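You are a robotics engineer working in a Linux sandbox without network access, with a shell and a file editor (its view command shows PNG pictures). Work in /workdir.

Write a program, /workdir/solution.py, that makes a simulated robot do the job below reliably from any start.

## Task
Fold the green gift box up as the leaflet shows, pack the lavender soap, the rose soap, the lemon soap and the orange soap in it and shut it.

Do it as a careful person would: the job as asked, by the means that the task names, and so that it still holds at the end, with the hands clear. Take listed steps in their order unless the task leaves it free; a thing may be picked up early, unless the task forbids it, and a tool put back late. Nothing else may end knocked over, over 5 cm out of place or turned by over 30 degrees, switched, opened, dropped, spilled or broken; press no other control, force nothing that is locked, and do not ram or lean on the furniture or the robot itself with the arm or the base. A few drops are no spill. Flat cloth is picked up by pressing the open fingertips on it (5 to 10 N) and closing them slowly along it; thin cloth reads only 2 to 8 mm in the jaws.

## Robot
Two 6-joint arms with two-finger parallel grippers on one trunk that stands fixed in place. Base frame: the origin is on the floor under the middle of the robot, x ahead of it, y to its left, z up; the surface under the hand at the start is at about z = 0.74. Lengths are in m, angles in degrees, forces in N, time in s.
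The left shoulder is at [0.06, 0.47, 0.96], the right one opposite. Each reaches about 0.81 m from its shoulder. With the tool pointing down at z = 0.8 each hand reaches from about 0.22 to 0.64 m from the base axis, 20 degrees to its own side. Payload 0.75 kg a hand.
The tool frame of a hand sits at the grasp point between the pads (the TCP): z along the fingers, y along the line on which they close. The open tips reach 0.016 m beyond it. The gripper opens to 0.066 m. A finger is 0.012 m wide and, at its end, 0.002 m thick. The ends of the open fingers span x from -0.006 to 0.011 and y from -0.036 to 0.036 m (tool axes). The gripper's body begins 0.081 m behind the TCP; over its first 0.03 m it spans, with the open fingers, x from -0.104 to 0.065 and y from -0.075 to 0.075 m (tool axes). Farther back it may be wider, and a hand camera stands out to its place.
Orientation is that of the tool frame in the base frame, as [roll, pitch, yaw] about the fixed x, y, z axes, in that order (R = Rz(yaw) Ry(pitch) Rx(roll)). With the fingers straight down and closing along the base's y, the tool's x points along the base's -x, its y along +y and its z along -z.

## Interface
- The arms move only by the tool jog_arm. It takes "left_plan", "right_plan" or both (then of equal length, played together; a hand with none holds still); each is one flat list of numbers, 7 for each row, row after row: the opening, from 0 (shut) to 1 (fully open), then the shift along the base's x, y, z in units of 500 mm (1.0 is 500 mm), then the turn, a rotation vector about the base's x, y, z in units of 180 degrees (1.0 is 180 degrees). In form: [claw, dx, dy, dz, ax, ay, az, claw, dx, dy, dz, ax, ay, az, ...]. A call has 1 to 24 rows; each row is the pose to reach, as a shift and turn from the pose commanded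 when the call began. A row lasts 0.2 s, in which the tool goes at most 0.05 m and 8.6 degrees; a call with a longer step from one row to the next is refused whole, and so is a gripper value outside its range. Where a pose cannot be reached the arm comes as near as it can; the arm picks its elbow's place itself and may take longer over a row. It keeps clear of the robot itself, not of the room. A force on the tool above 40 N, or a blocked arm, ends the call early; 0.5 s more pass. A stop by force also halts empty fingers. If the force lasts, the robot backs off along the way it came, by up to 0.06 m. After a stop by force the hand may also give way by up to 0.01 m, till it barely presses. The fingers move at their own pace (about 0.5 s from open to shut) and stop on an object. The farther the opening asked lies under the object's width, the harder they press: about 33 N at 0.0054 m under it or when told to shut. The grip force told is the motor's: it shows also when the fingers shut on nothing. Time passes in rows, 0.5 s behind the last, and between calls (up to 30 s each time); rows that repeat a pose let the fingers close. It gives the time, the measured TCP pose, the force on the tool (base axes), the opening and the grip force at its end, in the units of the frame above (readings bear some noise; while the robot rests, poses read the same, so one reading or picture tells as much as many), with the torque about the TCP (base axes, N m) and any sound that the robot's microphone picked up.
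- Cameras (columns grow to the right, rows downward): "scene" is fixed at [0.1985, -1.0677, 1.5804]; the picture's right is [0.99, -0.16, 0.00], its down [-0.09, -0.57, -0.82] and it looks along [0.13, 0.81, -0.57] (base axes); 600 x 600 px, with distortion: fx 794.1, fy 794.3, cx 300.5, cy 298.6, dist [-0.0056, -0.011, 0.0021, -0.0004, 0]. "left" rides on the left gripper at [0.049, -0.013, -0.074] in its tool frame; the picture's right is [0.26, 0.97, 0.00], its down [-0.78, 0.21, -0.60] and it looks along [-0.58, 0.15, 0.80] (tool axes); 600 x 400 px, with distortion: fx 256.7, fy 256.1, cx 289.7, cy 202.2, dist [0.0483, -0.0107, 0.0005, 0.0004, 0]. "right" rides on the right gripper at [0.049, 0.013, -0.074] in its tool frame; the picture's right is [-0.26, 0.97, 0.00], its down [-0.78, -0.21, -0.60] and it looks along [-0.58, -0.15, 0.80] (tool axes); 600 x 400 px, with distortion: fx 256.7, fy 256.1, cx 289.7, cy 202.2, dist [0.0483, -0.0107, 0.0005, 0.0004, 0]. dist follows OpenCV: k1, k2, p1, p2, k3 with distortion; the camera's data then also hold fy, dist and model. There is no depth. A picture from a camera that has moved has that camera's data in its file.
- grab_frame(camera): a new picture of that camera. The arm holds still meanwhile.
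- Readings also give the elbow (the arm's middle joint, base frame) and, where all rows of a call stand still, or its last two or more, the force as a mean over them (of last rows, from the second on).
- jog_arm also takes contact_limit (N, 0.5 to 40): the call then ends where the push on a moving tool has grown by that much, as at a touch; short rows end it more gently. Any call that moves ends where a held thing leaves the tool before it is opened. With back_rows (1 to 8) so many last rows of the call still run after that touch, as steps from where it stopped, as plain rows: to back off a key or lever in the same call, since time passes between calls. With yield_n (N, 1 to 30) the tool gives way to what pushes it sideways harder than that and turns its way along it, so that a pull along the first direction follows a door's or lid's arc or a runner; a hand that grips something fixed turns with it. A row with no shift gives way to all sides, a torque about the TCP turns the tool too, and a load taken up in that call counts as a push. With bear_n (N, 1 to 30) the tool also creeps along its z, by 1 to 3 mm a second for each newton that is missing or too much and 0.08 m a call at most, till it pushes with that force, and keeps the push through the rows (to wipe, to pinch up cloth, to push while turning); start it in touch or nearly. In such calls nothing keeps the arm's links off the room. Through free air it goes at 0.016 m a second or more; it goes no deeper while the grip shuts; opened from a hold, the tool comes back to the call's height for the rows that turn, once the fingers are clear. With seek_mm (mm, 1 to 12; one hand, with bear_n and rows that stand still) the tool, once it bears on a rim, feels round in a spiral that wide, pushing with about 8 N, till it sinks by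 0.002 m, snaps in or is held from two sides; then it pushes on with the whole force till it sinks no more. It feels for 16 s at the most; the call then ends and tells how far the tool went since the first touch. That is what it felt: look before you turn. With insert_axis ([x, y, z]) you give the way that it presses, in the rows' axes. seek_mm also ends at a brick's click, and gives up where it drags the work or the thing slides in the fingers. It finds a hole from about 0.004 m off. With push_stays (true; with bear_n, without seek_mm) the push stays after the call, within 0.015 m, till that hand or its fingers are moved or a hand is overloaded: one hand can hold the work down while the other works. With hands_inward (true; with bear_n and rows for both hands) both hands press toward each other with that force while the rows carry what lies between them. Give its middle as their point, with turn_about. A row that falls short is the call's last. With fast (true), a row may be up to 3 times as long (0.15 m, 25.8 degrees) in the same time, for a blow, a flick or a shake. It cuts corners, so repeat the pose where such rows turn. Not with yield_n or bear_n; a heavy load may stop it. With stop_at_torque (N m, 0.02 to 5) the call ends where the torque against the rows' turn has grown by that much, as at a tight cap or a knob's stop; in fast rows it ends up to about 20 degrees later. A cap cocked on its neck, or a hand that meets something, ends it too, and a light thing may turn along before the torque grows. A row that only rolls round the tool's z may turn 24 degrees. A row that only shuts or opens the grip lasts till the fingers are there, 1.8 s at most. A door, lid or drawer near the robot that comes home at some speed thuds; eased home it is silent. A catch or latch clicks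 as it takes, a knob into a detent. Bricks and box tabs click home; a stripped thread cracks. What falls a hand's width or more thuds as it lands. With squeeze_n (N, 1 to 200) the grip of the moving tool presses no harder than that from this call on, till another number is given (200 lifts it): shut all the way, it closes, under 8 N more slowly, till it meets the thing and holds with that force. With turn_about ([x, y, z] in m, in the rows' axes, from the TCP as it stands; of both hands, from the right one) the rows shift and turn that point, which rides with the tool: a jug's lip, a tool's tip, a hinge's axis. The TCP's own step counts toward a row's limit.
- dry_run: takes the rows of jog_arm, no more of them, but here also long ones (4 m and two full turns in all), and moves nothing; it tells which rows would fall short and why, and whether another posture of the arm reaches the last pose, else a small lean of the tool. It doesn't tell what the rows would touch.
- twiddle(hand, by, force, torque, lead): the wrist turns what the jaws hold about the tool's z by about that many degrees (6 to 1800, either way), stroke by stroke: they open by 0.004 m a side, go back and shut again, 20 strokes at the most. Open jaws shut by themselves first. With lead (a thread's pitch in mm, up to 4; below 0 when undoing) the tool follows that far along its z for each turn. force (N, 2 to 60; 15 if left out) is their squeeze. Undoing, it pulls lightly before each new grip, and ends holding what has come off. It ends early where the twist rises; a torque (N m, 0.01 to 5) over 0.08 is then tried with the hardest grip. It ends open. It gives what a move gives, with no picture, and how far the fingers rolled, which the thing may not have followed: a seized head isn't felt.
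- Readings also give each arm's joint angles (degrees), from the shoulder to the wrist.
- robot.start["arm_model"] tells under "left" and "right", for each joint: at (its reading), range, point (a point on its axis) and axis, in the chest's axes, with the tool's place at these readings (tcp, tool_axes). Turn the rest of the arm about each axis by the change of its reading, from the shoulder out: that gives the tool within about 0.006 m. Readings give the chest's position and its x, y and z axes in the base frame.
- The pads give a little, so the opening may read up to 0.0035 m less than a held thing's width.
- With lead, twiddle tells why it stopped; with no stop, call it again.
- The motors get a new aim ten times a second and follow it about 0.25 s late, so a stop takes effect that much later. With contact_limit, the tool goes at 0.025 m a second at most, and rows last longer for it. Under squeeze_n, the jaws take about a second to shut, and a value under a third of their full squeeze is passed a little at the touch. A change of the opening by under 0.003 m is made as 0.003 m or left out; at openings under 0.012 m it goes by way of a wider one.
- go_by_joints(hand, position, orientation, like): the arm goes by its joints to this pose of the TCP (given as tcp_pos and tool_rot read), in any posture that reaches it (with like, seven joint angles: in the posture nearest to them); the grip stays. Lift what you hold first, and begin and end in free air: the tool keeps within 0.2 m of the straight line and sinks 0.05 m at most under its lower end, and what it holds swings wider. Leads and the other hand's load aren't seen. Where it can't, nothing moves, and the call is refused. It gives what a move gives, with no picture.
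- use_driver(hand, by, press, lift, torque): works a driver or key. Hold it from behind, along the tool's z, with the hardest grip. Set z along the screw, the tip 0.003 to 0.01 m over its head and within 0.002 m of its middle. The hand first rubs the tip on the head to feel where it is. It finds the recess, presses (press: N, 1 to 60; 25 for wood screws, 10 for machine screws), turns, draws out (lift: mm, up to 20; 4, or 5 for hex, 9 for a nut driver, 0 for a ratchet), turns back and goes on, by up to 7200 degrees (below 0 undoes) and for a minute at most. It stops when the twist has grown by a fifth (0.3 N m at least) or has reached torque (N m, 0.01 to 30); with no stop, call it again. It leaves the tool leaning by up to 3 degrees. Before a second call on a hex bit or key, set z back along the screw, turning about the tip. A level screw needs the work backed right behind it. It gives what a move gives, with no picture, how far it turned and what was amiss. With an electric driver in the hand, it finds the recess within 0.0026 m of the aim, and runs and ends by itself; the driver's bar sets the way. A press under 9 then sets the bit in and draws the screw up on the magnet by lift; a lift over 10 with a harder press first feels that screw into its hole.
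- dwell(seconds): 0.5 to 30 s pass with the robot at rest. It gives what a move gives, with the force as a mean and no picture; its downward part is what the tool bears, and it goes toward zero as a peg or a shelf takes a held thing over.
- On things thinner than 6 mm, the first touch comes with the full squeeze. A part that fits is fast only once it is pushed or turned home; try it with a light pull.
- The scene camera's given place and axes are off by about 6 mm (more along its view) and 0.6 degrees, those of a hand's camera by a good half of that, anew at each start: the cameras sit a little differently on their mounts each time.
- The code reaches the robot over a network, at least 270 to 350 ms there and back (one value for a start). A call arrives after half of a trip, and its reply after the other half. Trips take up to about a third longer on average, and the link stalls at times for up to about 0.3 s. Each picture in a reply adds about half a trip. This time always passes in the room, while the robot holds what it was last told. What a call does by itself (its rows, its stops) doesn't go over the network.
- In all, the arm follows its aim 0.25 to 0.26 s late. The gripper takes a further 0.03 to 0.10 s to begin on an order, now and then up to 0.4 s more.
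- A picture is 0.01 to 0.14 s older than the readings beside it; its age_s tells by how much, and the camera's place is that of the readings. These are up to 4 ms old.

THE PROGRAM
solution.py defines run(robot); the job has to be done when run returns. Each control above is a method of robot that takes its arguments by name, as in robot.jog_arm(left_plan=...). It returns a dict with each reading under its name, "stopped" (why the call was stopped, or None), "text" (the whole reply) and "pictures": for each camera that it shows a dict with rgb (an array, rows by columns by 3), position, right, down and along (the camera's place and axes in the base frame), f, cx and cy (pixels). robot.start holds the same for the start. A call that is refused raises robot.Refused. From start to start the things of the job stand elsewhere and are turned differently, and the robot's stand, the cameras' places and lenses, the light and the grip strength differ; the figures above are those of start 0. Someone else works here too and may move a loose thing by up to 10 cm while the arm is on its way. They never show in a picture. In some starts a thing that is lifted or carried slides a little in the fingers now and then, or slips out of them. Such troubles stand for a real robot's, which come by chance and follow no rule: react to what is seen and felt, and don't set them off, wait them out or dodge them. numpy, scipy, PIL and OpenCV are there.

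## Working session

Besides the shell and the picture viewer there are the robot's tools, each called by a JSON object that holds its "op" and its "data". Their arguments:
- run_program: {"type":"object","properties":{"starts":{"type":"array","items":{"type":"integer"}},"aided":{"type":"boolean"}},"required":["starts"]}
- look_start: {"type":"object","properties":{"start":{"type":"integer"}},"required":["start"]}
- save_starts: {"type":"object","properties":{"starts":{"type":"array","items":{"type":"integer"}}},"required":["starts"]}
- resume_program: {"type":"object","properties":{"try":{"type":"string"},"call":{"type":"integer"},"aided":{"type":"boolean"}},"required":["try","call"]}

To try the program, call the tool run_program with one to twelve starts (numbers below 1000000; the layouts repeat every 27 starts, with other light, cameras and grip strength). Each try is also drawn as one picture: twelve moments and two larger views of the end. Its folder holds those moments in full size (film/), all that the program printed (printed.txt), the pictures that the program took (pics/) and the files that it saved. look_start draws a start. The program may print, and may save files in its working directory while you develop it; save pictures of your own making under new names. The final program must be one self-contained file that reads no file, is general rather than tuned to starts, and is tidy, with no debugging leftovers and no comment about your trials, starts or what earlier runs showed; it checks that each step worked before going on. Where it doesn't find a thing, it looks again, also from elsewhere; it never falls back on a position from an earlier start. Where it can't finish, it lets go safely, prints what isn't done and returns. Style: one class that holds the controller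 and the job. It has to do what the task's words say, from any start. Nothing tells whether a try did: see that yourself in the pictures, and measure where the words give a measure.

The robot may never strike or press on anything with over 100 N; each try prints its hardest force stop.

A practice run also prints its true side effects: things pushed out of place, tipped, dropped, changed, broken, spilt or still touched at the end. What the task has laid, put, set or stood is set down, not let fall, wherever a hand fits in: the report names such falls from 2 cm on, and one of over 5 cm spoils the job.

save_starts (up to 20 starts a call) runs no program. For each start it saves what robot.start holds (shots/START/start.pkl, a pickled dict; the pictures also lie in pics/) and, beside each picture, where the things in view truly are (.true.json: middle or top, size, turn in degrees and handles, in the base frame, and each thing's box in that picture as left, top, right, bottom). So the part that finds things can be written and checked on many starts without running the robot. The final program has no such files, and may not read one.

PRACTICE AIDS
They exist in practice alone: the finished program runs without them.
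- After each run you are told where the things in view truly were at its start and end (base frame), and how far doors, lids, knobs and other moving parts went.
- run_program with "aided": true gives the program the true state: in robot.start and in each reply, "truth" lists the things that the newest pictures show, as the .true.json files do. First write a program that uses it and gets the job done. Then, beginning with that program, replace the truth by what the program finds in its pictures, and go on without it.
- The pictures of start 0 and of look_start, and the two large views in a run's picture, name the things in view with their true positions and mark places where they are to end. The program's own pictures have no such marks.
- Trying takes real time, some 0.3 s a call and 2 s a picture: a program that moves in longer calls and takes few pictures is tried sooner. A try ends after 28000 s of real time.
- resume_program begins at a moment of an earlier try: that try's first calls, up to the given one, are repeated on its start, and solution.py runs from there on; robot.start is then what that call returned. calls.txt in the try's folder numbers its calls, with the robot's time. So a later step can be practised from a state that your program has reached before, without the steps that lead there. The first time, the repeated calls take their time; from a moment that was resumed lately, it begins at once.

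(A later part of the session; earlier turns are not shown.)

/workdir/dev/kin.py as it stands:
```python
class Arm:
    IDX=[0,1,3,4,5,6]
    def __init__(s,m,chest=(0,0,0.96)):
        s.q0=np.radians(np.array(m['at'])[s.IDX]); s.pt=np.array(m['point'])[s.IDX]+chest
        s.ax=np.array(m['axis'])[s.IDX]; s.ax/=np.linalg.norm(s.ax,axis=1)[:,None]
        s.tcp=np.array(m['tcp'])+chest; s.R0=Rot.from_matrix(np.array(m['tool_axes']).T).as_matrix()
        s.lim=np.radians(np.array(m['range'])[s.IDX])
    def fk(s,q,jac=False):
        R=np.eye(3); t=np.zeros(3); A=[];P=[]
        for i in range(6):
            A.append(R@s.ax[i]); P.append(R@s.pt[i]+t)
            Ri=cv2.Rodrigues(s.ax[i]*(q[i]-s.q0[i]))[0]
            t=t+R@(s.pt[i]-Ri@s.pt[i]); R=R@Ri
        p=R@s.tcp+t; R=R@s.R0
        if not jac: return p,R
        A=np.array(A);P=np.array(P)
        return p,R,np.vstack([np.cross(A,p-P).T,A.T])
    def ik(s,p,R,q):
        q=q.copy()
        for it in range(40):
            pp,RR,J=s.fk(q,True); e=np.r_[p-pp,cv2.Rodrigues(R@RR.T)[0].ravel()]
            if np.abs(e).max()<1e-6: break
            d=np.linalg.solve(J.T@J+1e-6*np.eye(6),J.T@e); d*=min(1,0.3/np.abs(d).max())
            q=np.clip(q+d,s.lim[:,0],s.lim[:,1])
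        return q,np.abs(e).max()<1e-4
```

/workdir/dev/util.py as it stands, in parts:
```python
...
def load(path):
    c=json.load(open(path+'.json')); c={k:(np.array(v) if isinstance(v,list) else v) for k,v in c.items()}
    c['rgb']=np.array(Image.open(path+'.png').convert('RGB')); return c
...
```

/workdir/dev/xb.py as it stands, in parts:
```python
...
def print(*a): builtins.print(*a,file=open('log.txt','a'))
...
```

View /workdir/start0/pics/000_scene.png

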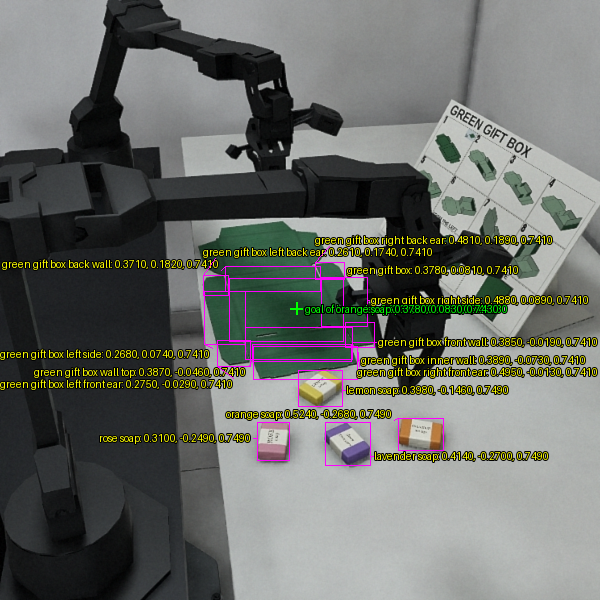

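```bash
cd /workdir; ls runs/003_start24 runs/003_start24/pics; ls *.png dev/*.png; cat dev/util.py dev/flat.py dev/mont.py; cat shots/0/pics/000_scene.true.json | python3 -m json.tool | head -150
```

```text
runs/003_start24:
calls.txt
film
film.png
pics
printed.txt
solution.py

runs/003_start24/pics:
000_left.json
000_left.png
000_right.json
000_right.png
000_scene.json
000_scene.png
003_left.json
003_left.png
006_left.json
006_left.png
008_left.json
008_left.png
010_left.json
010_left.png
013_left.json
013_left.png
015_left.json
015_left.png
019_left.json
019_left.png
021_left.json
021_left.png
023_left.json
023_left.png
027_scene.json
027_scene.png
dev/m0.png
dev/m1.png
dev/m2.png
dev/v.png
import numpy as np, cv2, json, pickle
from PIL import Image
def load(path):
    c=json.load(open(path+'.json')); c={k:(np.array(v) if isinstance(v,list) else v) for k,v in c.items()}
    c['rgb']=np.array(Image.open(path+'.png').convert('RGB')); return c
def proj(c,P):
    d=np.asarray(P,float)-c['position']; z=d@c['along']; x=d@c['right']/z; y=d@c['down']/z
    k1,k2,p1,p2,k3=c['dist']; r2=x*x+y*y; f=1+k1*r2+k2*r2*r2+k3*r2**3
    xd=x*f+2*p1*x*y+p2*(r2+2*x*x); yd=y*f+p1*(r2+2*y*y)+2*p2*x*y
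    return np.stack([c['f']*xd+c['cx'],c['fy']*yd+c['cy']],-1)
def ortho(c,ctr,yaw,xr,yr,res,z=0.743):
    xs=np.arange(xr[0],xr[1],res); ys=np.arange(yr[1],yr[0],-res); X,Y=np.meshgrid(xs,ys)
    a=np.radians(yaw); P=np.stack([ctr[0]+X*np.cos(a)-Y*np.sin(a),ctr[1]+X*np.sin(a)+Y*np.cos(a),0*X+z],-1)
    uv=proj(c,P).astype(np.float32)
    return cv2.remap(c['rgb'],uv[...,0],uv[...,1],cv2.INTER_CUBIC)
import sys; sys.path.insert(0,'dev')
from util import *
exec(open('dev/base.py').read()); exec(open('dev/kin.py').read())
from scipy.optimize import least_squares
from scipy import ndimage as ni
np.set_printoptions(precision=1,suppress=True,linewidth=200)
HALF=np.array([(0,307.7),(65,307.7),(75.2,267.7),(82,267.7),(82,260.5),(120.5,245.6),(120.5,175),(112,158),(101,143),(88,133),(82,132),(82,124.7),(86,124.7),(86,76.5),(89.5,76.5),(89.5,127.3),(123,127.3),(133,107),(133,73.2),(135,73.2),(135,-73.2),(133,-73.2),(133,-112),(123,-131.7),(89.5,-131.7),(89.5,-76.5),(86.5,-76.5),(86.5,-124.7),(83,-124.7),(81,-176),(63,-176),(62,-178.5),(32,-178.5),(31,-176),(0,-176)])
try: HALF=np.array(json.load(open('dev/half.json')))
except Exception: pass
POLY=np.vstack([HALF,HALF[::-1]*[-1,1]])/1000
RES=0.00025
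def sdf():
    m=np.zeros((2800,1800),np.uint8)
    cv2.fillPoly(m,[np.round((POLY/RES+[900,1200])*16).astype(np.int32)],1,shift=4)
    return (ni.distance_transform_edt(1-m)-ni.distance_transform_edt(m)+np.where(m,.5,-.5)+.5)*RES
SD=sdf(); GY,GX=np.gradient(ni.gaussian_filter(SD,2)/RES)
def look(A,P): return ni.map_coordinates(A,[P[:,1]/RES+1200,P[:,0]/RES+900],order=1,mode='nearest')
def edge_pts(rgb):
    im=cv2.GaussianBlur(rgb.astype(np.float32),(0,0),0.8)
    g=np.log(im[...,1]+8)-np.log(im[...,0]+8)
    green=cv2.morphologyEx((g>0.28).astype(np.uint8),cv2.MORPH_OPEN,np.ones((3,3)))
    n,lab,st,_=cv2.connectedComponentsWithStats(green); green=np.isin(lab,np.where(st[:,4]>3000)[0][1:]).astype(np.uint8)
    red=im[...,0]; gx=cv2.Sobel(red,cv2.CV_32F,1,0)/8; gy=cv2.Sobel(red,cv2.CV_32F,0,1)/8; mag=np.hypot(gx,gy)
    near=cv2.dilate(green,np.ones((9,9)))&~cv2.erode(green,np.ones((5,5)))&(mag>8)
    y,x=np.nonzero(near); nx=gx[y,x]/mag[y,x]; ny=gy[y,x]/mag[y,x]
    S=lambda A,d:ni.map_coordinates(A,[y+d*ny,x+d*nx],order=1,mode='nearest')
    a,b,c=S(mag,-1),mag[y,x],S(mag,1); ok=(b>a)&(b>=c)&(S(g,4)<.15)&(S(red,4)>1.5*S(red,-4))&(S(g,-5)>.28)&(x>5)&(y>5)&(x<rgb.shape[1]-6)&(y<rgb.shape[0]-6)
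    d=0.5*(a-c)/(a-2*b+c-1e-9)
    return np.c_[x+d*nx,y+d*ny][ok]
def rays(c,uv):
    K=np.array([[c['f'],0,c['cx']],[0,c['fy'],c['cy']],[0,0,1.]])
    n=cv2.undistortPoints(uv[:,None].astype(float),K,np.array(c['dist'],float))[:,0]
    return np.c_[n,np.ones(len(n))]
def fit(c,pose):
    Rb=Rz(pose[2]); tb=np.r_[pose[:2],.74]
    r=rays(c,edge_pts(c['rgb'])); C0=np.c_[c['right'],c['down'],c['along']]; C0=Rot.from_matrix(C0).as_matrix()
    def pts(x):
        C=Rb.T@Rot.from_rotvec(x[3:]).as_matrix()@C0; o=Rb.T@(c['position']+x[:3]-tb); d=r@C.T
        at=lambda z:o+d*((z-o[2])/d[:,2])[:,None]
        P=at(.0015); out=look(GX,P)*d[:,0]+look(GY,P)*d[:,1]
        return at(np.where(out>0,.003,0.))
    x=np.zeros(6)
    for sc in (.01,.004,.0015,.0005):
        x=least_squares(lambda x:np.r_[look(SD,pts(x)),x[:3]*sc*10,x[3:]*sc*2],x,loss='cauchy',f_scale=sc,diff_step=None,x_scale=[1,1,1,4,4,4]).x
    P=pts(x); e=look(SD,P)
    c2=dict(c); C=Rot.from_rotvec(x[3:]).as_matrix()@C0; c2.update(position=c['position']+x[:3],right=C[:,0],down=C[:,1],along=C[:,2])
    return x,P,e,c2
if __name__=='__main__':
    TP=json.load(open('dev/true_pose.json')); allP=[]; out=[]
    for s in (7,4,0):
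        D=json.load(open(f'runs/004_start{s}/log.json'))
        for l in D['log']:
            if not l['pic']: continue
            c=dict(np.load(f'runs/004_start{s}/'+l['pic']))
            x,P,e,c2=fit(c,np.array(TP[s])); good=(abs(e)<.001).mean()
            Rw=Rot.from_rotvec(x[3:]); dt=x[:3]+Rw.apply(l['tcp_pos']-c['position'])-(l['tcp_pos']-c['position'])
            out.append(dict(s=s,h=l['h'],q=l['joint angles'],x=x.tolist(),dt=dt.tolist(),good=good,n=len(e),l=l,cam=c['position'].tolist()))
            if s==7: print(s,l['h'],len(e),round(good,2),x[:3]*1000,np.degrees(x[3:]),'tcp',dt*1000)
            if good>.7: allP.append(P)
    json.dump(out,open('dev/cal.json','w'))
    P=np.vstack(allP); np.save('dev/P.npy',P)
    im=np.full((1040,600,3),255,np.uint8); 
    im=np.full((2050,620,3),255,np.uint8); f=lambda P:np.c_[abs(P[:,0])*4000,(0.32-P[:,1])*4000]
    cv2.polylines(im,[np.round(f(HALF/1000)).astype(np.int32)],False,(255,0,0))
    for u,v in f(P).round().astype(int):
        if 0<=v<2050 and u<620: im[v,u]=0
    Image.fromarray(np.hstack([im[:1025],im[1025:]])).save('dev/v.png')
import sys; sys.path.insert(0,'dev')
from util import *
import glob
T=[]
for s in range(27):
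    c=load(glob.glob(f'shots/{s}/pics/*scene.png')[0][:-4])
    im=ortho(c,(0,0),0,(0.05,0.85),(-0.5,0.65),0.004,0.74).copy()
    im=np.clip(im*(140/np.percentile(im[im>0],70)),0,255).astype(np.uint8)
    for x in (0.2,0.4,0.5,0.6): cv2.line(im,(int((x-.05)/.004),0),(int((x-.05)/.004),400),(255,0,0) if x!=.5 else (0,0,255),1)
    cv2.line(im,(0,int(.65/.004)),(400,int(.65/.004)),(255,0,0),1)
    cv2.putText(im,str(s),(2,14),0,.5,(255,255,0),1); T.append(im)
Image.fromarray(np.vstack([np.hstack(T[i:i+9]) for i in (0,9,18)])).save('dev/v.png')
{
    "time_s": 0.0,
    "things": [
        {
            "name": "green gift box",
            "centre": [
                0.378,
                0.081,
                0.741
            ],
            "size": [
                0.173,
                0.153,
                0.003
            ],
            "yaw": 4.0,
            "tilt": 0,
            "foot_top_z": [
                0.74,
                0.743
            ],
            "box": [
                229,
                278,
                343,
                341
            ]
        },
        {
            "name": "lavender soap",
            "centre": [
                0.414,
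                -0.27,
                0.749
            ],
            "size": [
                0.06,
                0.04,
                0.018
            ],
            "yaw": 112.0,
            "tilt": 0,
            "foot_top_z": [
                0.74,
                0.758
            ],
            "box": [
                325,
                422,
                370,
                465
            ]
        },
        {
            "name": "green gift box inside",
            "top": [
                0.378,
                0.083,
                0.743
            ],
            "size": [
                0.146,
                0.116
            ],
            "yaw": 4.0
        },
        {
            "name": "rose soap",
            "centre": [
                0.31,
                -0.249,
                0.749
            ],
            "size": [
                0.06,
                0.04,
                0.018
            ],
            "yaw": 76.0,
            "tilt": 0,
            "foot_top_z": [
                0.74,
                0.758
            ],
            "box": [
                257,
                422,
                289,
                460
            ]
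        },
        {
            "name": "lemon soap",
            "centre": [
                0.398,
                -0.146,
                0.749
            ],
            "size": [
                0.06,
                0.04,
                0.018
            ],
            "yaw": 37.0,
            "tilt": 0,
            "foot_top_z": [
                0.74,
                0.758
            ],
            "box": [
                298,
                370,
                342,
                406
            ]
        },
        {
            "name": "orange soap",
            "centre": [
                0.524,
                -0.268,
                0.749
            ],
            "size": [
                0.06,
                0.04,
                0.018
            ],
            "yaw": -22.0,
            "tilt": 0,
            "foot_top_z": [
                0.74,
                0.758
            ],
            "box": [
                398,
                418,
                443,
                450
            ]
        },
        {
            "name": "green gift box front wall",
            "centre": [
                0.385,
                -0.019,
                0.741
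            ],
            "moves": "turns",
            "axis": [ls: cannot access '*.png': No such file or directory
```

```bash
cd /workdir; python3 - <<'E'
from PIL import Image
import glob
fs=['runs/003_start24/pics/%03d_left.png'%k for k in (8,10,13,15,19,21)]
im=Image.new('RGB',(1800,800))
for i,f in enumerate(fs): im.paste(Image.open(f).rotate(180),(600*(i%3),400*(i//3)))
im.save('dev/v.png')
E
python3 -c "
import json
for t in json.load(open('/workdir/shots/4/pics/000_scene.true.json'))['things']: print(t)
" | cut -c1-330; cat runs/019_start7/log.txt | grep -v tip | head -60 | cut -c1-150
```

```text
{'name': 'green gift box', 'centre': [0.311, 0.092, 0.741], 'size': [0.173, 0.153, 0.003], 'yaw': -1.0, 'tilt': 0, 'foot_top_z': [0.74, 0.743], 'box': [176, 300, 288, 408]}
{'name': 'lavender soap', 'centre': [0.405, -0.182, 0.749], 'size': [0.06, 0.04, 0.018], 'yaw': 7.0, 'tilt': 0, 'foot_top_z': [0.74, 0.758], 'box': [377, 328, 404, 363]}
{'name': 'green gift box inside', 'top': [0.311, 0.094, 0.743], 'size': [0.146, 0.116], 'yaw': -1.0}
{'name': 'rose soap', 'centre': [0.512, -0.066, 0.749], 'size': [0.06, 0.04, 0.018], 'yaw': -107.0, 'tilt': 0, 'foot_top_z': [0.74, 0.758], 'box': [328, 261, 365, 295]}
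{'name': 'lemon soap', 'centre': [0.541, -0.16, 0.749], 'size': [0.06, 0.04, 0.018], 'yaw': 129.0, 'tilt': 0, 'foot_top_z': [0.74, 0.758], 'box': [380, 262, 417, 293]}
{'name': 'orange soap', 'centre': [0.47, -0.356, 0.749], 'size': [0.06, 0.04, 0.018], 'yaw': 43.0, 'tilt': 0, 'foot_top_z': [0.74, 0.758], 'box': [473, 321, 509, 359]}
{'name': 'green gift box front wall', 'centre': [0.309, -0.009, 0.741], 'moves': 'turns', 'axis': [-1.0, 0.02, 0.0], 'pivot': [0.31, 0.015, 0.741], 'now': -0.0, 'shut_open': [90.0, 0.0], 'box': [256, 321, 313, 417]}
{'name': 'green gift box wall top', 'centre': [0.308, -0.036, 0.741], 'moves': 'turns', 'axis': [-1.0, 0.02, 0.0], 'pivot': [0.309, -0.033, 0.741], 'now': -0.0, 'shut_open': [90.0, 0.0], 'box': [283, 330, 315, 416]}
{'name': 'green gift box left side', 'centre': [0.201, 0.094, 0.741], 'moves': 'turns', 'axis': [0.02, 1.0, 0.0], 'pivot': [0.225, 0.094, 0.741], 'now': 0.0, 'shut_open': [90.0, 0.0], 'box': [172, 381, 255, 421]}
{'name': 'green gift box left front ear', 'centre': [0.198, -0.008, 0.741], 'handles': [[0.208, -0.031, 0.741]], 'moves': 'turns', 'axis': [-1.0, 0.02, 0.0], 'pivot': [0.198, 0.021, 0.741], 'now': -0.0, 'shut_open': [90.0, 0.0], 'box': [250, 408, 286, 430]}
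{'name': 'green gift box inner wall', 'centre': [0.308, -0.063, 0.741], 'handles': [[0.308, -0.079, 0.741]], 'moves': 'turns', 'axis': [-1.0, 0.02, 0.0], 'pivot': [0.308, -0.039, 0.741], 'now': 0.0, 'shut_open': [90.0, 0.0], 'box': [286, 332, 338, 422]}
{'name': 'green gift box right side', 'centre': [0.422, 0.09, 0.741], 'moves': 'turns', 'axis': [-0.02, -1.0, 0.0], 'pivot': [0.398, 0.09, 0.741], 'now': 0.0, 'shut_open': [90.0, 0.0], 'box': [222, 276, 295, 320]}
{'name': 'green gift box right front ear', 'centre': [0.419, -0.013, 0.741], 'handles': [[0.415, -0.035, 0.741]], 'moves': 'turns', 'axis': [-1.0, 0.02, 0.0], 'pivot': [0.421, 0.016, 0.741], 'now': -0.0, 'shut_open': [90.0, 0.0], 'box': [287, 299, 322, 329]}
{'name': 'green gift box back wall', 'centre': [0.313, 0.193, 0.741], 'moves': 'turns', 'axis': [1.0, -0.02, 0.0], 'pivot': [0.313, 0.169, 0.741], 'now': -0.0, 'shut_open': [90.0, 0.0], 'box': [152, 299, 209, 381]}
{'name': 'green gift box left back ear', 'centre': [0.203, 0.195, 0.741], 'handles': [[0.213, 0.215, 0.741]], 'moves': 'turns', 'axis': [1.0, -0.02, 0.0], 'pivot': [0.201, 0.168, 0.741], 'now': 0.0, 'shut_open': [90.0, 0.0], 'box': [144, 374, 178, 396]}
{'name': 'green gift box right back ear', 'centre': [0.424, 0.19, 0.741], 'handles': [[0.42, 0.21, 0.741]], 'moves': 'turns', 'axis': [1.0, -0.02, 0.0], 'pivot': [0.424, 0.163, 0.741], 'now': 0.0, 'shut_open': [90.0, 0.0]}
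[0.16, 1.17, 0.58, 0.0, 0.24, 0.0] [0.16, 1.52, 0.67, 0.23, 0.54, 0.3]
held box [0.331, 0.004, 0.741] -23.0 0 {}
    box [0.332, 0.002, 0.741] -23.0 0 {'right side': 0.7}
    box [0.329, 0.0, 0.741] -25.0 0 {'right side': 3.1}
    box [0.327, 0.0, 0.741] -25.0 0 {'right side': 5.6}
    box [0.327, 0.0, 0.741] -25.0 0 {'right side': 10.3}
    box [0.327, 0.0, 0.741] -25.0 0 {'right side': 13.7}
    box [0.327, 0.0, 0.741] -25.0 0 {'right side': 17.7}
    box [0.327, 0.0, 0.741] -25.0 0 {'right side': 22.8}
    box [0.329, -0.001, 0.741] -25.0 0 {'right side': 5.7}
    box [0.329, -0.001, 0.741] -25.0 0 {'right side': 5.7}
off box [0.328, 0.001, 0.741] -26.0 0 {'right side': 5.7}
    box [0.328, 0.002, 0.741] -26.0 0 {'right side': 5.7}
    box [0.328, 0.002, 0.741] -26.0 0 {'right side': 6.9}
    box [0.327, 0.002, 0.741] -26.0 0 {'right side': 13.3}
    box [0.326, 0.002, 0.741] -26.0 0 {'right side': 20.2}
    box [0.325, 0.002, 0.741] -27.0 0 {'right side': 26.6}
off box [0.324, 0.003, 0.741] -27.0 0 {'right side': 11.4, 'left side': 0.7}
    box [0.324, 0.004, 0.741] -27.0 0 {'right side': 11.4, 'left side': 0.7}
    box [0.324, 0.004, 0.741] -27.0 0 {'right side': 13.9, 'left side': 0.7}
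    box [0.323, 0.004, 0.741] -27.0 0 {'right side': 23.6, 'left side': 0.7}
    box [0.323, 0.004, 0.741] -27.0 0 {'right side': 32.7, 'left side': 0.7}
    box [0.322, 0.004, 0.741] -28.0 0 {'right side': 47.2, 'left side': 0.7}
    box [0.322, 0.004, 0.741] -28.0 0 {'right side': 62.6, 'left side': 0.7}
in box [0.322, 0.004, 0.741] -28.0 0 {'right side': 80.7, 'left side': 0.7}
held 0 box [0.322, 0.004, 0.741] -28.0 0 {'right side': 80.7, 'left side': 0.7}
back box [0.318, 0.004, 0.741] -30.0 0 {'right side': 43.1, 'left side': 1.4}
in box [0.318, 0.004, 0.741] -30.0 0 {'right side': 78.2, 'left side': 1.4}
held 0 box [0.318, 0.004, 0.741] -30.0 0 {'right side': 78.2, 'left side': 1.4}
back box [0.316, 0.004, 0.741] -31.0 0 {'right side': 44.7, 'left side': 1.3}
in box [0.316, 0.004, 0.741] -31.0 0 {'right side': 77.1, 'left side': 1.3}
held 0 box [0.316, 0.004, 0.741] -31.0 0 {'right side': 77.1, 'left side': 1.3}
back box [0.315, 0.004, 0.741] -32.0 0 {'right side': 45.1, 'left side': 1.3}
in box [0.315, 0.004, 0.741] -32.0 0 {'right side': 77.1, 'left side': 1.3}
held 1 box [0.315, 0.004, 0.741] -32.0 0 {'right side': 77.4, 'left side': 1.3}
back box [0.314, 0.004, 0.741] -33.0 0 {'right side': 45.2, 'left side': 1.3}
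in box [0.314, 0.004, 0.741] -33.0 0 {'right side': 77.7, 'left side': 1.3}
held 2 box [0.315, 0.004, 0.741] -33.0 0 {'right side': 78.2, 'left side': 1.2}
back box [0.314, 0.004, 0.741] -33.0 0 {'right side': 45.6, 'left side': 1.2}
in box [0.314, 0.004, 0.741] -33.0 0 {'right side': 77.8, 'left side': 1.2}
held 6 box [0.314, 0.004, 0.741] -34.0 0 {'right side': 78.3, 'left side': 1.2}
back box [0.313, 0.004, 0.741] -34.0 0 {'right side': 45.7, 'left side': 1.2}
in box [0.313, 0.004, 0.741] -34.0 0 {'right side': 78.0, 'left side': 1.2}
held 0 box [0.313, 0.004, 0.741] -34.0 0 {'right side': 78.0, 'left side': 1.2}
back box [0.313, 0.004, 0.741] -35.0 0 {'right side': 45.7, 'left side': 1.2}
free box [0.315, 0.003, 0.741] -35.0 0 {'right side': 45.6, 'left side': 1.1}
```

View /workdir/dev/v.png

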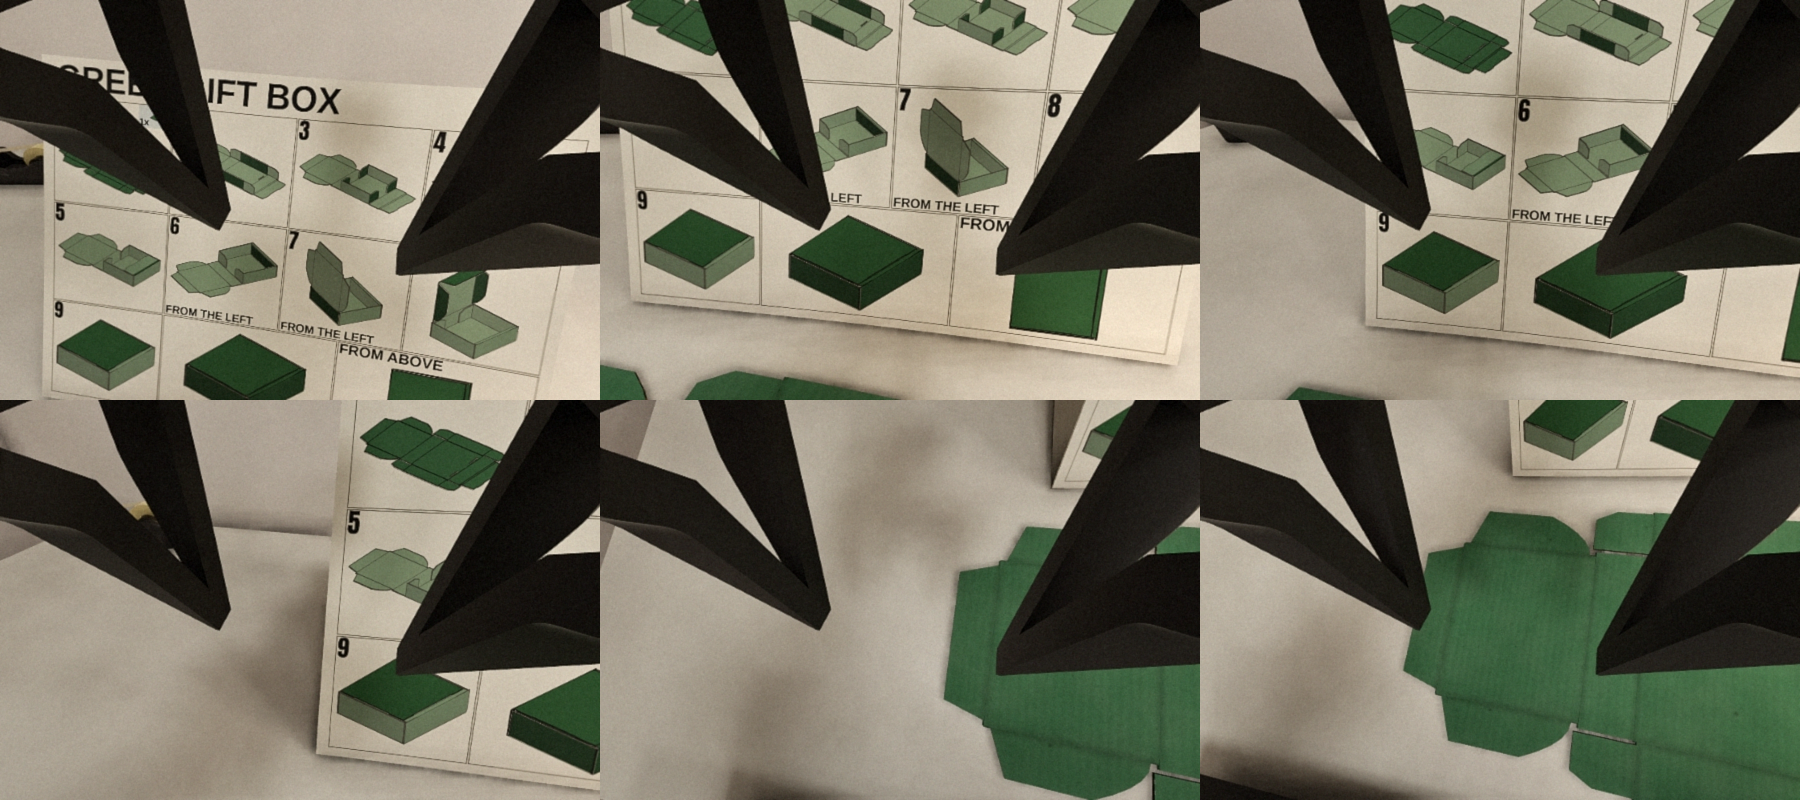

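```bash
cd /workdir; python3 - <<'E'
import pickle,json
s=pickle.load(open('shots/7/start.pkl','rb'))
print(s.keys())
for h in ('left','right'):
    m=s['arm_model'][h]; print(h,m['range'],m['point'],m['axis'],m['at'],m['tcp'])
print({k:(v if k!='rgb' else v.shape) for k,v in s['pictures']['left'].items()})
E
head -5 runs/023_start7/calls.txt | cut -c1-250; python3 -c "
import json,glob
seen={}
for f in sorted(glob.glob('/workdir/shots/*/pics/000_scene.true.json')):
  for t in json.load(open(f))['things']:
    if 'gift' not in t['name'] and 'soap' not in t['name']: seen.setdefault(t['name'],[]).append((f.split('/')[3],[round(x,2) for x in t.get('centre',t.get('top'))[:2]],t.get('yaw')))
    if 'lid' in t['name'] and '/4/' in f: print(t)
for k,v in seen.items(): print(k,v)
"
```

```text
dict_keys(['stopped', 'text', 'time_s', 'left_tcp_pos', 'left_tool_rot', 'left_wrist_force', 'left_ft_torque', 'left_width', 'left_gripper_force', 'left_joint angles', 'left_elbow', 'right_tcp_pos', 'right_tool_rot', 'right_wrist_force', 'right_ft_torque', 'right_width', 'right_gripper_force', 'right_joint angles', 'right_elbow', 'chest position', 'chest axes', 'pictures', 'arm_model'])
left [[-175.0, 175.0], [-104.0, 70.0], [0.0, 0.0], [2.0, 178.0], [-175.0, 175.0], [-105.0, 126.0], [-175.0, 175.0]] [[0.06, 0.47, -0.048], [0.06, 0.47, 0.0], [0.06, 0.47, 0.0], [0.1592, 0.2675, 0.2067], [0.2469, 0.0885, 0.1916], [0.2908, -0.0011, 0.1841], [0.29, 0.0004, 0.0793]] [[0.0, 0.0, -1.0], [0.898, 0.4399, 0.0], [0.0, 0.0, 0.0], [0.898, 0.4399, 0.0], [-0.4387, 0.8955, 0.0755], [0.898, 0.4399, 0.0], [0.0071, -0.0145, 0.9999]] [63.9, 36.26, 0.0, 58.07, 0.0, 86.59, 63.83] [0.2894, 0.0018, -0.0157]
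right [[-175.0, 175.0], [-104.0, 70.0], [0.0, 0.0], [2.0, 178.0], [-175.0, 175.0], [-105.0, 126.0], [-175.0, 175.0]] [[0.06, -0.47, -0.0481], [0.06, -0.47, 0.0], [0.06, -0.47, 0.0], [0.0715, -0.4686, 0.3056], [0.2701, -0.4446, 0.3046], [0.3693, -0.4326, 0.304], [0.3684, -0.4328, 0.1993]] [[0.0, 0.0, 1.0], [-0.12, 0.9928, 0.0], [0.0, 0.0, 0.0], [-0.12, 0.9928, 0.0], [0.9928, 0.12, -0.0053], [-0.12, 0.9928, -0.001], [-0.0093, -0.0021, -1.0]] [6.89, -9.06, 0.0, 99.36, -0.06, 90.24, 6.83] [0.3676, -0.433, 0.1043]
{'position': array([ 0.2414, -0.0125,  1.0182]), 'right': array([-0.2541,  0.967 ,  0.0171]), 'down': array([0.78  , 0.1945, 0.5948]), 'along': array([ 0.5719,  0.1644, -0.8037]), 'f': 256.7, 'cx': 289.7, 'cy': 202.2, 'fy': 256.1, 'dist': array([ 0.0483, -0.0107,  0.0005,  0.0004,  0.    ]), 'model': 'radial', 'age_s': 0.031, 'rgb': (400, 600, 3)}
1 1.1 s go_by_joints
2 2.2 s go_by_joints
3 7.4 s jog_arm
4 9.0 s jog_arm
5 10.3 s jog_arm
leaflet [('20', [0.64, 0.28], -97.0), ('24', [0.63, 0.14], -87.0), ('26', [0.65, 0.25], -84.0)]
```

```bash
cd /workdir; grep -l "135\.\|134\." runs/0{08,09,1,2}*/{log,printed}.txt 2>/dev/null; sed -n '/^def run/,$p' runs/018_start7/solution.py; cut -c1-170 runs/018_start7/log.txt | tail -42
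```

```text
runs/008_start7/log.txt
runs/009_start7/log.txt
runs/010_start7/log.txt
runs/011_start7/log.txt
runs/012_start7/log.txt
runs/013_start7/log.txt
def run(robot):
    s=X(robot); s.setup()
    H=lambda u,z:s.P((u,5,z),0,(-18,18),50)
    v=-10
    R=lambda u,z,l=6:s.P((u,v,z),90,(l,0),66,-1)
    warm(s,H(-70,100),R(145,100))
    for z in (40,14,0):
        s.move({'left':[H(-65,z)]},free=z>5)
    s.show('left'); s.tr('held')
    for u,z in ((145,30),(143,8),(138,0)):
        s.move({'right':[R(u,z)]},free=z>3)
    s.move({'right':[R(125,-1)]},free=False); s.show('right','',-1); s.tr('   '); s.tr=lambda t,c=s.c,y=s.yaw,f=s.tr:(f(t),setattr(s,'c',c),setattr(s,'yaw',y))
    A=lambda a,r:(86.5+r*np.cos(np.radians(a)),48.5*np.sin(np.radians(a))-(48.5-r)*.42*np.sin(np.radians(a))-1)
    for a in (0,8,16,22,28,34,40,46):
        s.move({'right':[R(*A(a,20),6+a/3)],'left':[H(-48,0)]},free=False); s.show('right',a,-1); s.tr('   ')
    if ang(s,'right side')<25:
        s.move({'right':[R(120,50,20),R(150,30,20),R(145,8,20)],'left':[H(-58,0)]},free=True); s.tr('off')
        for u,z in ((140,0),(122,0),(115,8),(110,15),(100,20),(92,22)):
            s.move({'right':[R(u,z,20)]},free=False); s.show('right',(u,z),-1); s.tr('   ')
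    if ang(s,'right side')<20: return
    B=lambda b:R(86.5+32*np.cos(np.radians(b)),1.5+32*np.sin(np.radians(b)),10)
    B=lambda b,r=30:R(86.5+r*np.cos(np.radians(b)),1.5+r*np.sin(np.radians(b)),10)
    back=lambda a:(s.move({'right':[B(b) for b in range(a,59,-15)]+[R(135,15,10)]},free=False),s.tr('back'))
    for n in (0,0,0,1,2,6,0):
        s.move({'right':[B(b) for b in range(60,196,15)]},free=False); s.tr('in')
        for k in range(n): s.reading=robot.dwell(seconds=30)
        s.tr(f'held {n}')
        back(195)
    for k in range(4): s.reading=robot.dwell(seconds=30)
    s.tr('free')
 left # 7 tip [-61.5   0.3  11.2] err [ 3.5 -4.7 11.2] F [-10.4   8.1  19.2] q [ 62  31 112  17   8  27] w 0.0488
held box [0.331, 0.004, 0.741] -23.0 0 {}
 right # 11 tip [136.1 -11.5   1.6] err [11.1 -1.5  2.6] F [11.  14.8 -4.9] q [ 47  58  53   5  71 -20] w 0.066
    box [0.332, 0.002, 0.741] -23.0 0 {'right side': 1.4}
0 right # 12 tip [132.1 -16.9   3.1] err [25.6 -6.9  4.1] F [16.9 12.3 -4.4] q [ 48  56  57   4  69 -18] w 0.066
    box [0.329, 0.0, 0.741] -25.0 0 {'right side': 3.3}
8 right # 13 tip [130.3 -19.1   5.5] err [24.  -9.1  1.4] F [  8.5 -12.5   0.4] q [ 47  56  56   6  71 -20] w 0.066
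    box [0.327, 0.0, 0.741] -25.0 0 {'right side': 6.2}
16 right # 14 tip [129.7 -19.4  10.2] err [23.9 -9.4  1.1] F [  8.6 -13.4   0. ] q [ 46  56  55   8  74 -21] w 0.066
    box [0.327, 0.0, 0.741] -25.0 0 {'right side': 10.9}
22 right # 15 tip [129.1 -19.3  12.3] err [24.1 -9.3 -0.4] F [  6.  -14.6   0.6] q [ 46  57  53  10  76 -22] w 0.066
    box [0.327, 0.0, 0.741] -25.0 0 {'right side': 14.0}
28 right # 16 tip [128.6 -19.2  15.7] err [24.4 -9.2 -0.4] F [  7.7 -14.6   0.9] q [ 45  57  52  12  77 -23] w 0.066
    box [0.327, 0.0, 0.741] -25.0 0 {'right side': 17.7}
34 right # 17 tip [126.6 -18.7  19.5] err [23.5 -8.7  0. ] F [  5.8 -14.8   0.4] q [ 44  58  50  13  80 -23] w 0.066
    box [0.327, 0.0, 0.741] -25.0 0 {'right side': 22.1}
40 right # 18 tip [124.5 -18.4  24.1] err [22.6 -8.4  1.6] F [  4.2 -17.2   2.9] q [ 44  58  49  15  82 -24] w 0.066
    box [0.327, 0.0, 0.741] -26.0 0 {'right side': 27.8}
46 right # 19 tip [123.5 -18.2  25.1] err [23.1 -8.2 -0.2] F [  7.1 -12.9   2.2] q [ 43  59  48  17  82 -24] w 0.066
    box [0.327, 0.0, 0.741] -26.0 0 {'right side': 29.3}
in box [0.328, 0.001, 0.741] -25.0 0 {'right side': 9.7}
held 0 box [0.328, 0.001, 0.741] -25.0 0 {'right side': 9.7}
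back box [0.329, 0.001, 0.741] -25.0 0 {'right side': 9.7}
in box [0.33, 0.001, 0.741] -25.0 0 {'right side': 9.7}
held 0 box [0.33, 0.001, 0.741] -25.0 0 {'right side': 9.7}
back box [0.33, 0.001, 0.741] -25.0 0 {'right side': 9.7}
in box [0.331, 0.001, 0.741] -25.0 0 {'right side': 9.5}
held 0 box [0.331, 0.001, 0.741] -25.0 0 {'right side': 9.5}
back box [0.331, 0.001, 0.741] -25.0 0 {'right side': 9.5}
in box [0.331, 0.001, 0.741] -25.0 0 {'right side': 9.5}
held 1 box [0.333, 0.001, 0.741] -25.0 0 {'right side': 9.5}
back box [0.333, 0.001, 0.741] -25.0 0 {'right side': 9.5}
in box [0.333, 0.001, 0.741] -25.0 0 {'right side': 9.5}
held 2 box [0.334, 0.002, 0.741] -24.0 0 {'right side': 9.5}
back box [0.334, 0.002, 0.741] -24.0 0 {'right side': 9.5}
in box [0.334, 0.002, 0.741] -24.0 0 {'right side': 9.5}
held 6 box [0.336, 0.003, 0.741] -24.0 0 {'right side': 9.5}
back box [0.336, 0.003, 0.741] -24.0 0 {'right side': 9.5}
in box [0.336, 0.003, 0.741] -24.0 0 {'right side': 8.4}
held 0 box [0.336, 0.003, 0.741] -24.0 0 {'right side': 8.4}
back box [0.336, 0.003, 0.741] -24.0 0 {'right side': 8.4}
free box [0.337, 0.003, 0.741] -24.0 0 {'right side': 7.1}
```

```bash
cd /workdir; sed -n '/^def run/,$p' runs/012_start7/solution.py; cut -c1-150 runs/012_start7/log.txt | tail -22
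```

```text
def run(robot):
    s=X(robot); s.setup()
    H=lambda u,z:s.P((u,5,z),0,(-18,18),50)
    v=-10
    R=lambda u,z,l=6:s.P((u,v,z),90,(l,0),66,-1)
    warm(s,H(-70,100),R(145,100))
    for z in (40,14,0):
        s.move({'left':[H(-65,z)]},free=z>5)
    s.show('left'); s.tr('held')
    for u,z in ((145,30),(143,8),(138,0)):
        s.move({'right':[R(u,z)]},free=z>3)
    s.move({'right':[R(125,-1)]},free=False); s.show('right','',-1); s.tr('   '); s.tr=lambda t,c=s.c,y=s.yaw,f=s.tr:(f(t),setattr(s,'c',c),setattr(s,'yaw',y))
    A=lambda a,r:(86.5+r*np.cos(np.radians(a)),48.5*np.sin(np.radians(a))-(48.5-r)*.42*np.sin(np.radians(a))-1)
    for a in (0,8,16,22,28,34,40,46):
        s.move({'right':[R(*A(a,20),6+a/3)],'left':[H(-48,0)]},free=False); s.show('right',a,-1); s.tr('   ')
    if ang(s,'right side')<25:
        s.move({'right':[R(120,50,20),R(150,30,20),R(145,8,20)],'left':[H(-58,0)]},free=True); s.tr('off')
        for u,z in ((140,0),(122,0),(115,8),(110,15),(100,20),(92,22)):
            s.move({'right':[R(u,z,20)]},free=False); s.show('right',(u,z),-1); s.tr('   ')
    if ang(s,'right side')<20: return
    B=lambda b:R(86.5+32*np.cos(np.radians(b)),1.5+32*np.sin(np.radians(b)),10)
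    for a in (75,90,105,120,135,150):
        s.move({'right':[B(b) for b in range(60,a+1,15)]},free=False); s.show('right',a,-1); s.tr('   ')
        s.move({'right':[B(b) for b in range(a,59,-15)]+[R(135,15,10)]},free=False); s.tr('back')
        s.reading=robot.dwell(seconds=5); s.tr('5s')
    s.reading=robot.dwell(seconds=30); s.tr('30s')
5s box [0.325, 0.004, 0.741] -26.0 0 {'right side': 25.8}
90 right # 29 tip [100.7 -10.2  41.5] err [14.2 -0.2  8. ] F [10.  12.4 -0.5] q [ 49  53  55   9  75 -18] w 0.066
    box [0.325, 0.004, 0.741] -26.0 0 {'right side': 66.8}
back box [0.324, 0.005, 0.741] -26.0 0 {'right side': 32.1}
5s box [0.324, 0.005, 0.741] -26.0 0 {'right side': 32.1}
105 right # 31 tip [88.7 -9.5 40.3] err [10.5  0.5  7.9] F [ 7.6 14.8 -1.1] q [ 51  52  57   9  74 -17] w 0.066
    box [0.324, 0.005, 0.741] -26.0 0 {'right side': 80.1}
back box [0.324, 0.005, 0.741] -26.0 0 {'right side': 39.4}
5s box [0.324, 0.005, 0.741] -26.0 0 {'right side': 39.4}
120 right # 33 tip [82.8 -8.6 39.8] err [12.3  1.4 10.6] F [ 7.9 12.6 -0.4] q [ 51  52  58   9  73 -16] w 0.066
    box [0.324, 0.005, 0.741] -26.0 0 {'right side': 88.5}
back box [0.324, 0.005, 0.741] -26.0 0 {'right side': 44.3}
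5s box [0.324, 0.005, 0.741] -26.0 0 {'right side': 44.3}
135 right # 35 tip [74.8 -8.3 34.8] err [10.9  1.7 10.7] F [ 7.6 11.7  1.9] q [ 52  52  59   9  72 -16] w 0.066
    box [0.324, 0.005, 0.741] -26.0 0 {'right side': 100.7}
back box [0.324, 0.005, 0.741] -26.0 0 {'right side': 50.9}
5s box [0.324, 0.005, 0.741] -26.0 0 {'right side': 50.9}
150 right # 37 tip [66.4 -8.9 26.6] err [7.6 1.1 9.1] F [4.1 3.8 7.2] q [ 53  52  60   9  70 -16] w 0.066
    box [0.324, 0.005, 0.741] -26.0 0 {'right side': 121.7}
back box [0.324, 0.005, 0.741] -26.0 0 {'right side': 63.3}
5s box [0.324, 0.005, 0.741] -26.0 0 {'right side': 63.3}
30s box [0.324, 0.006, 0.741] -26.0 0 {'right side': 63.3}
```

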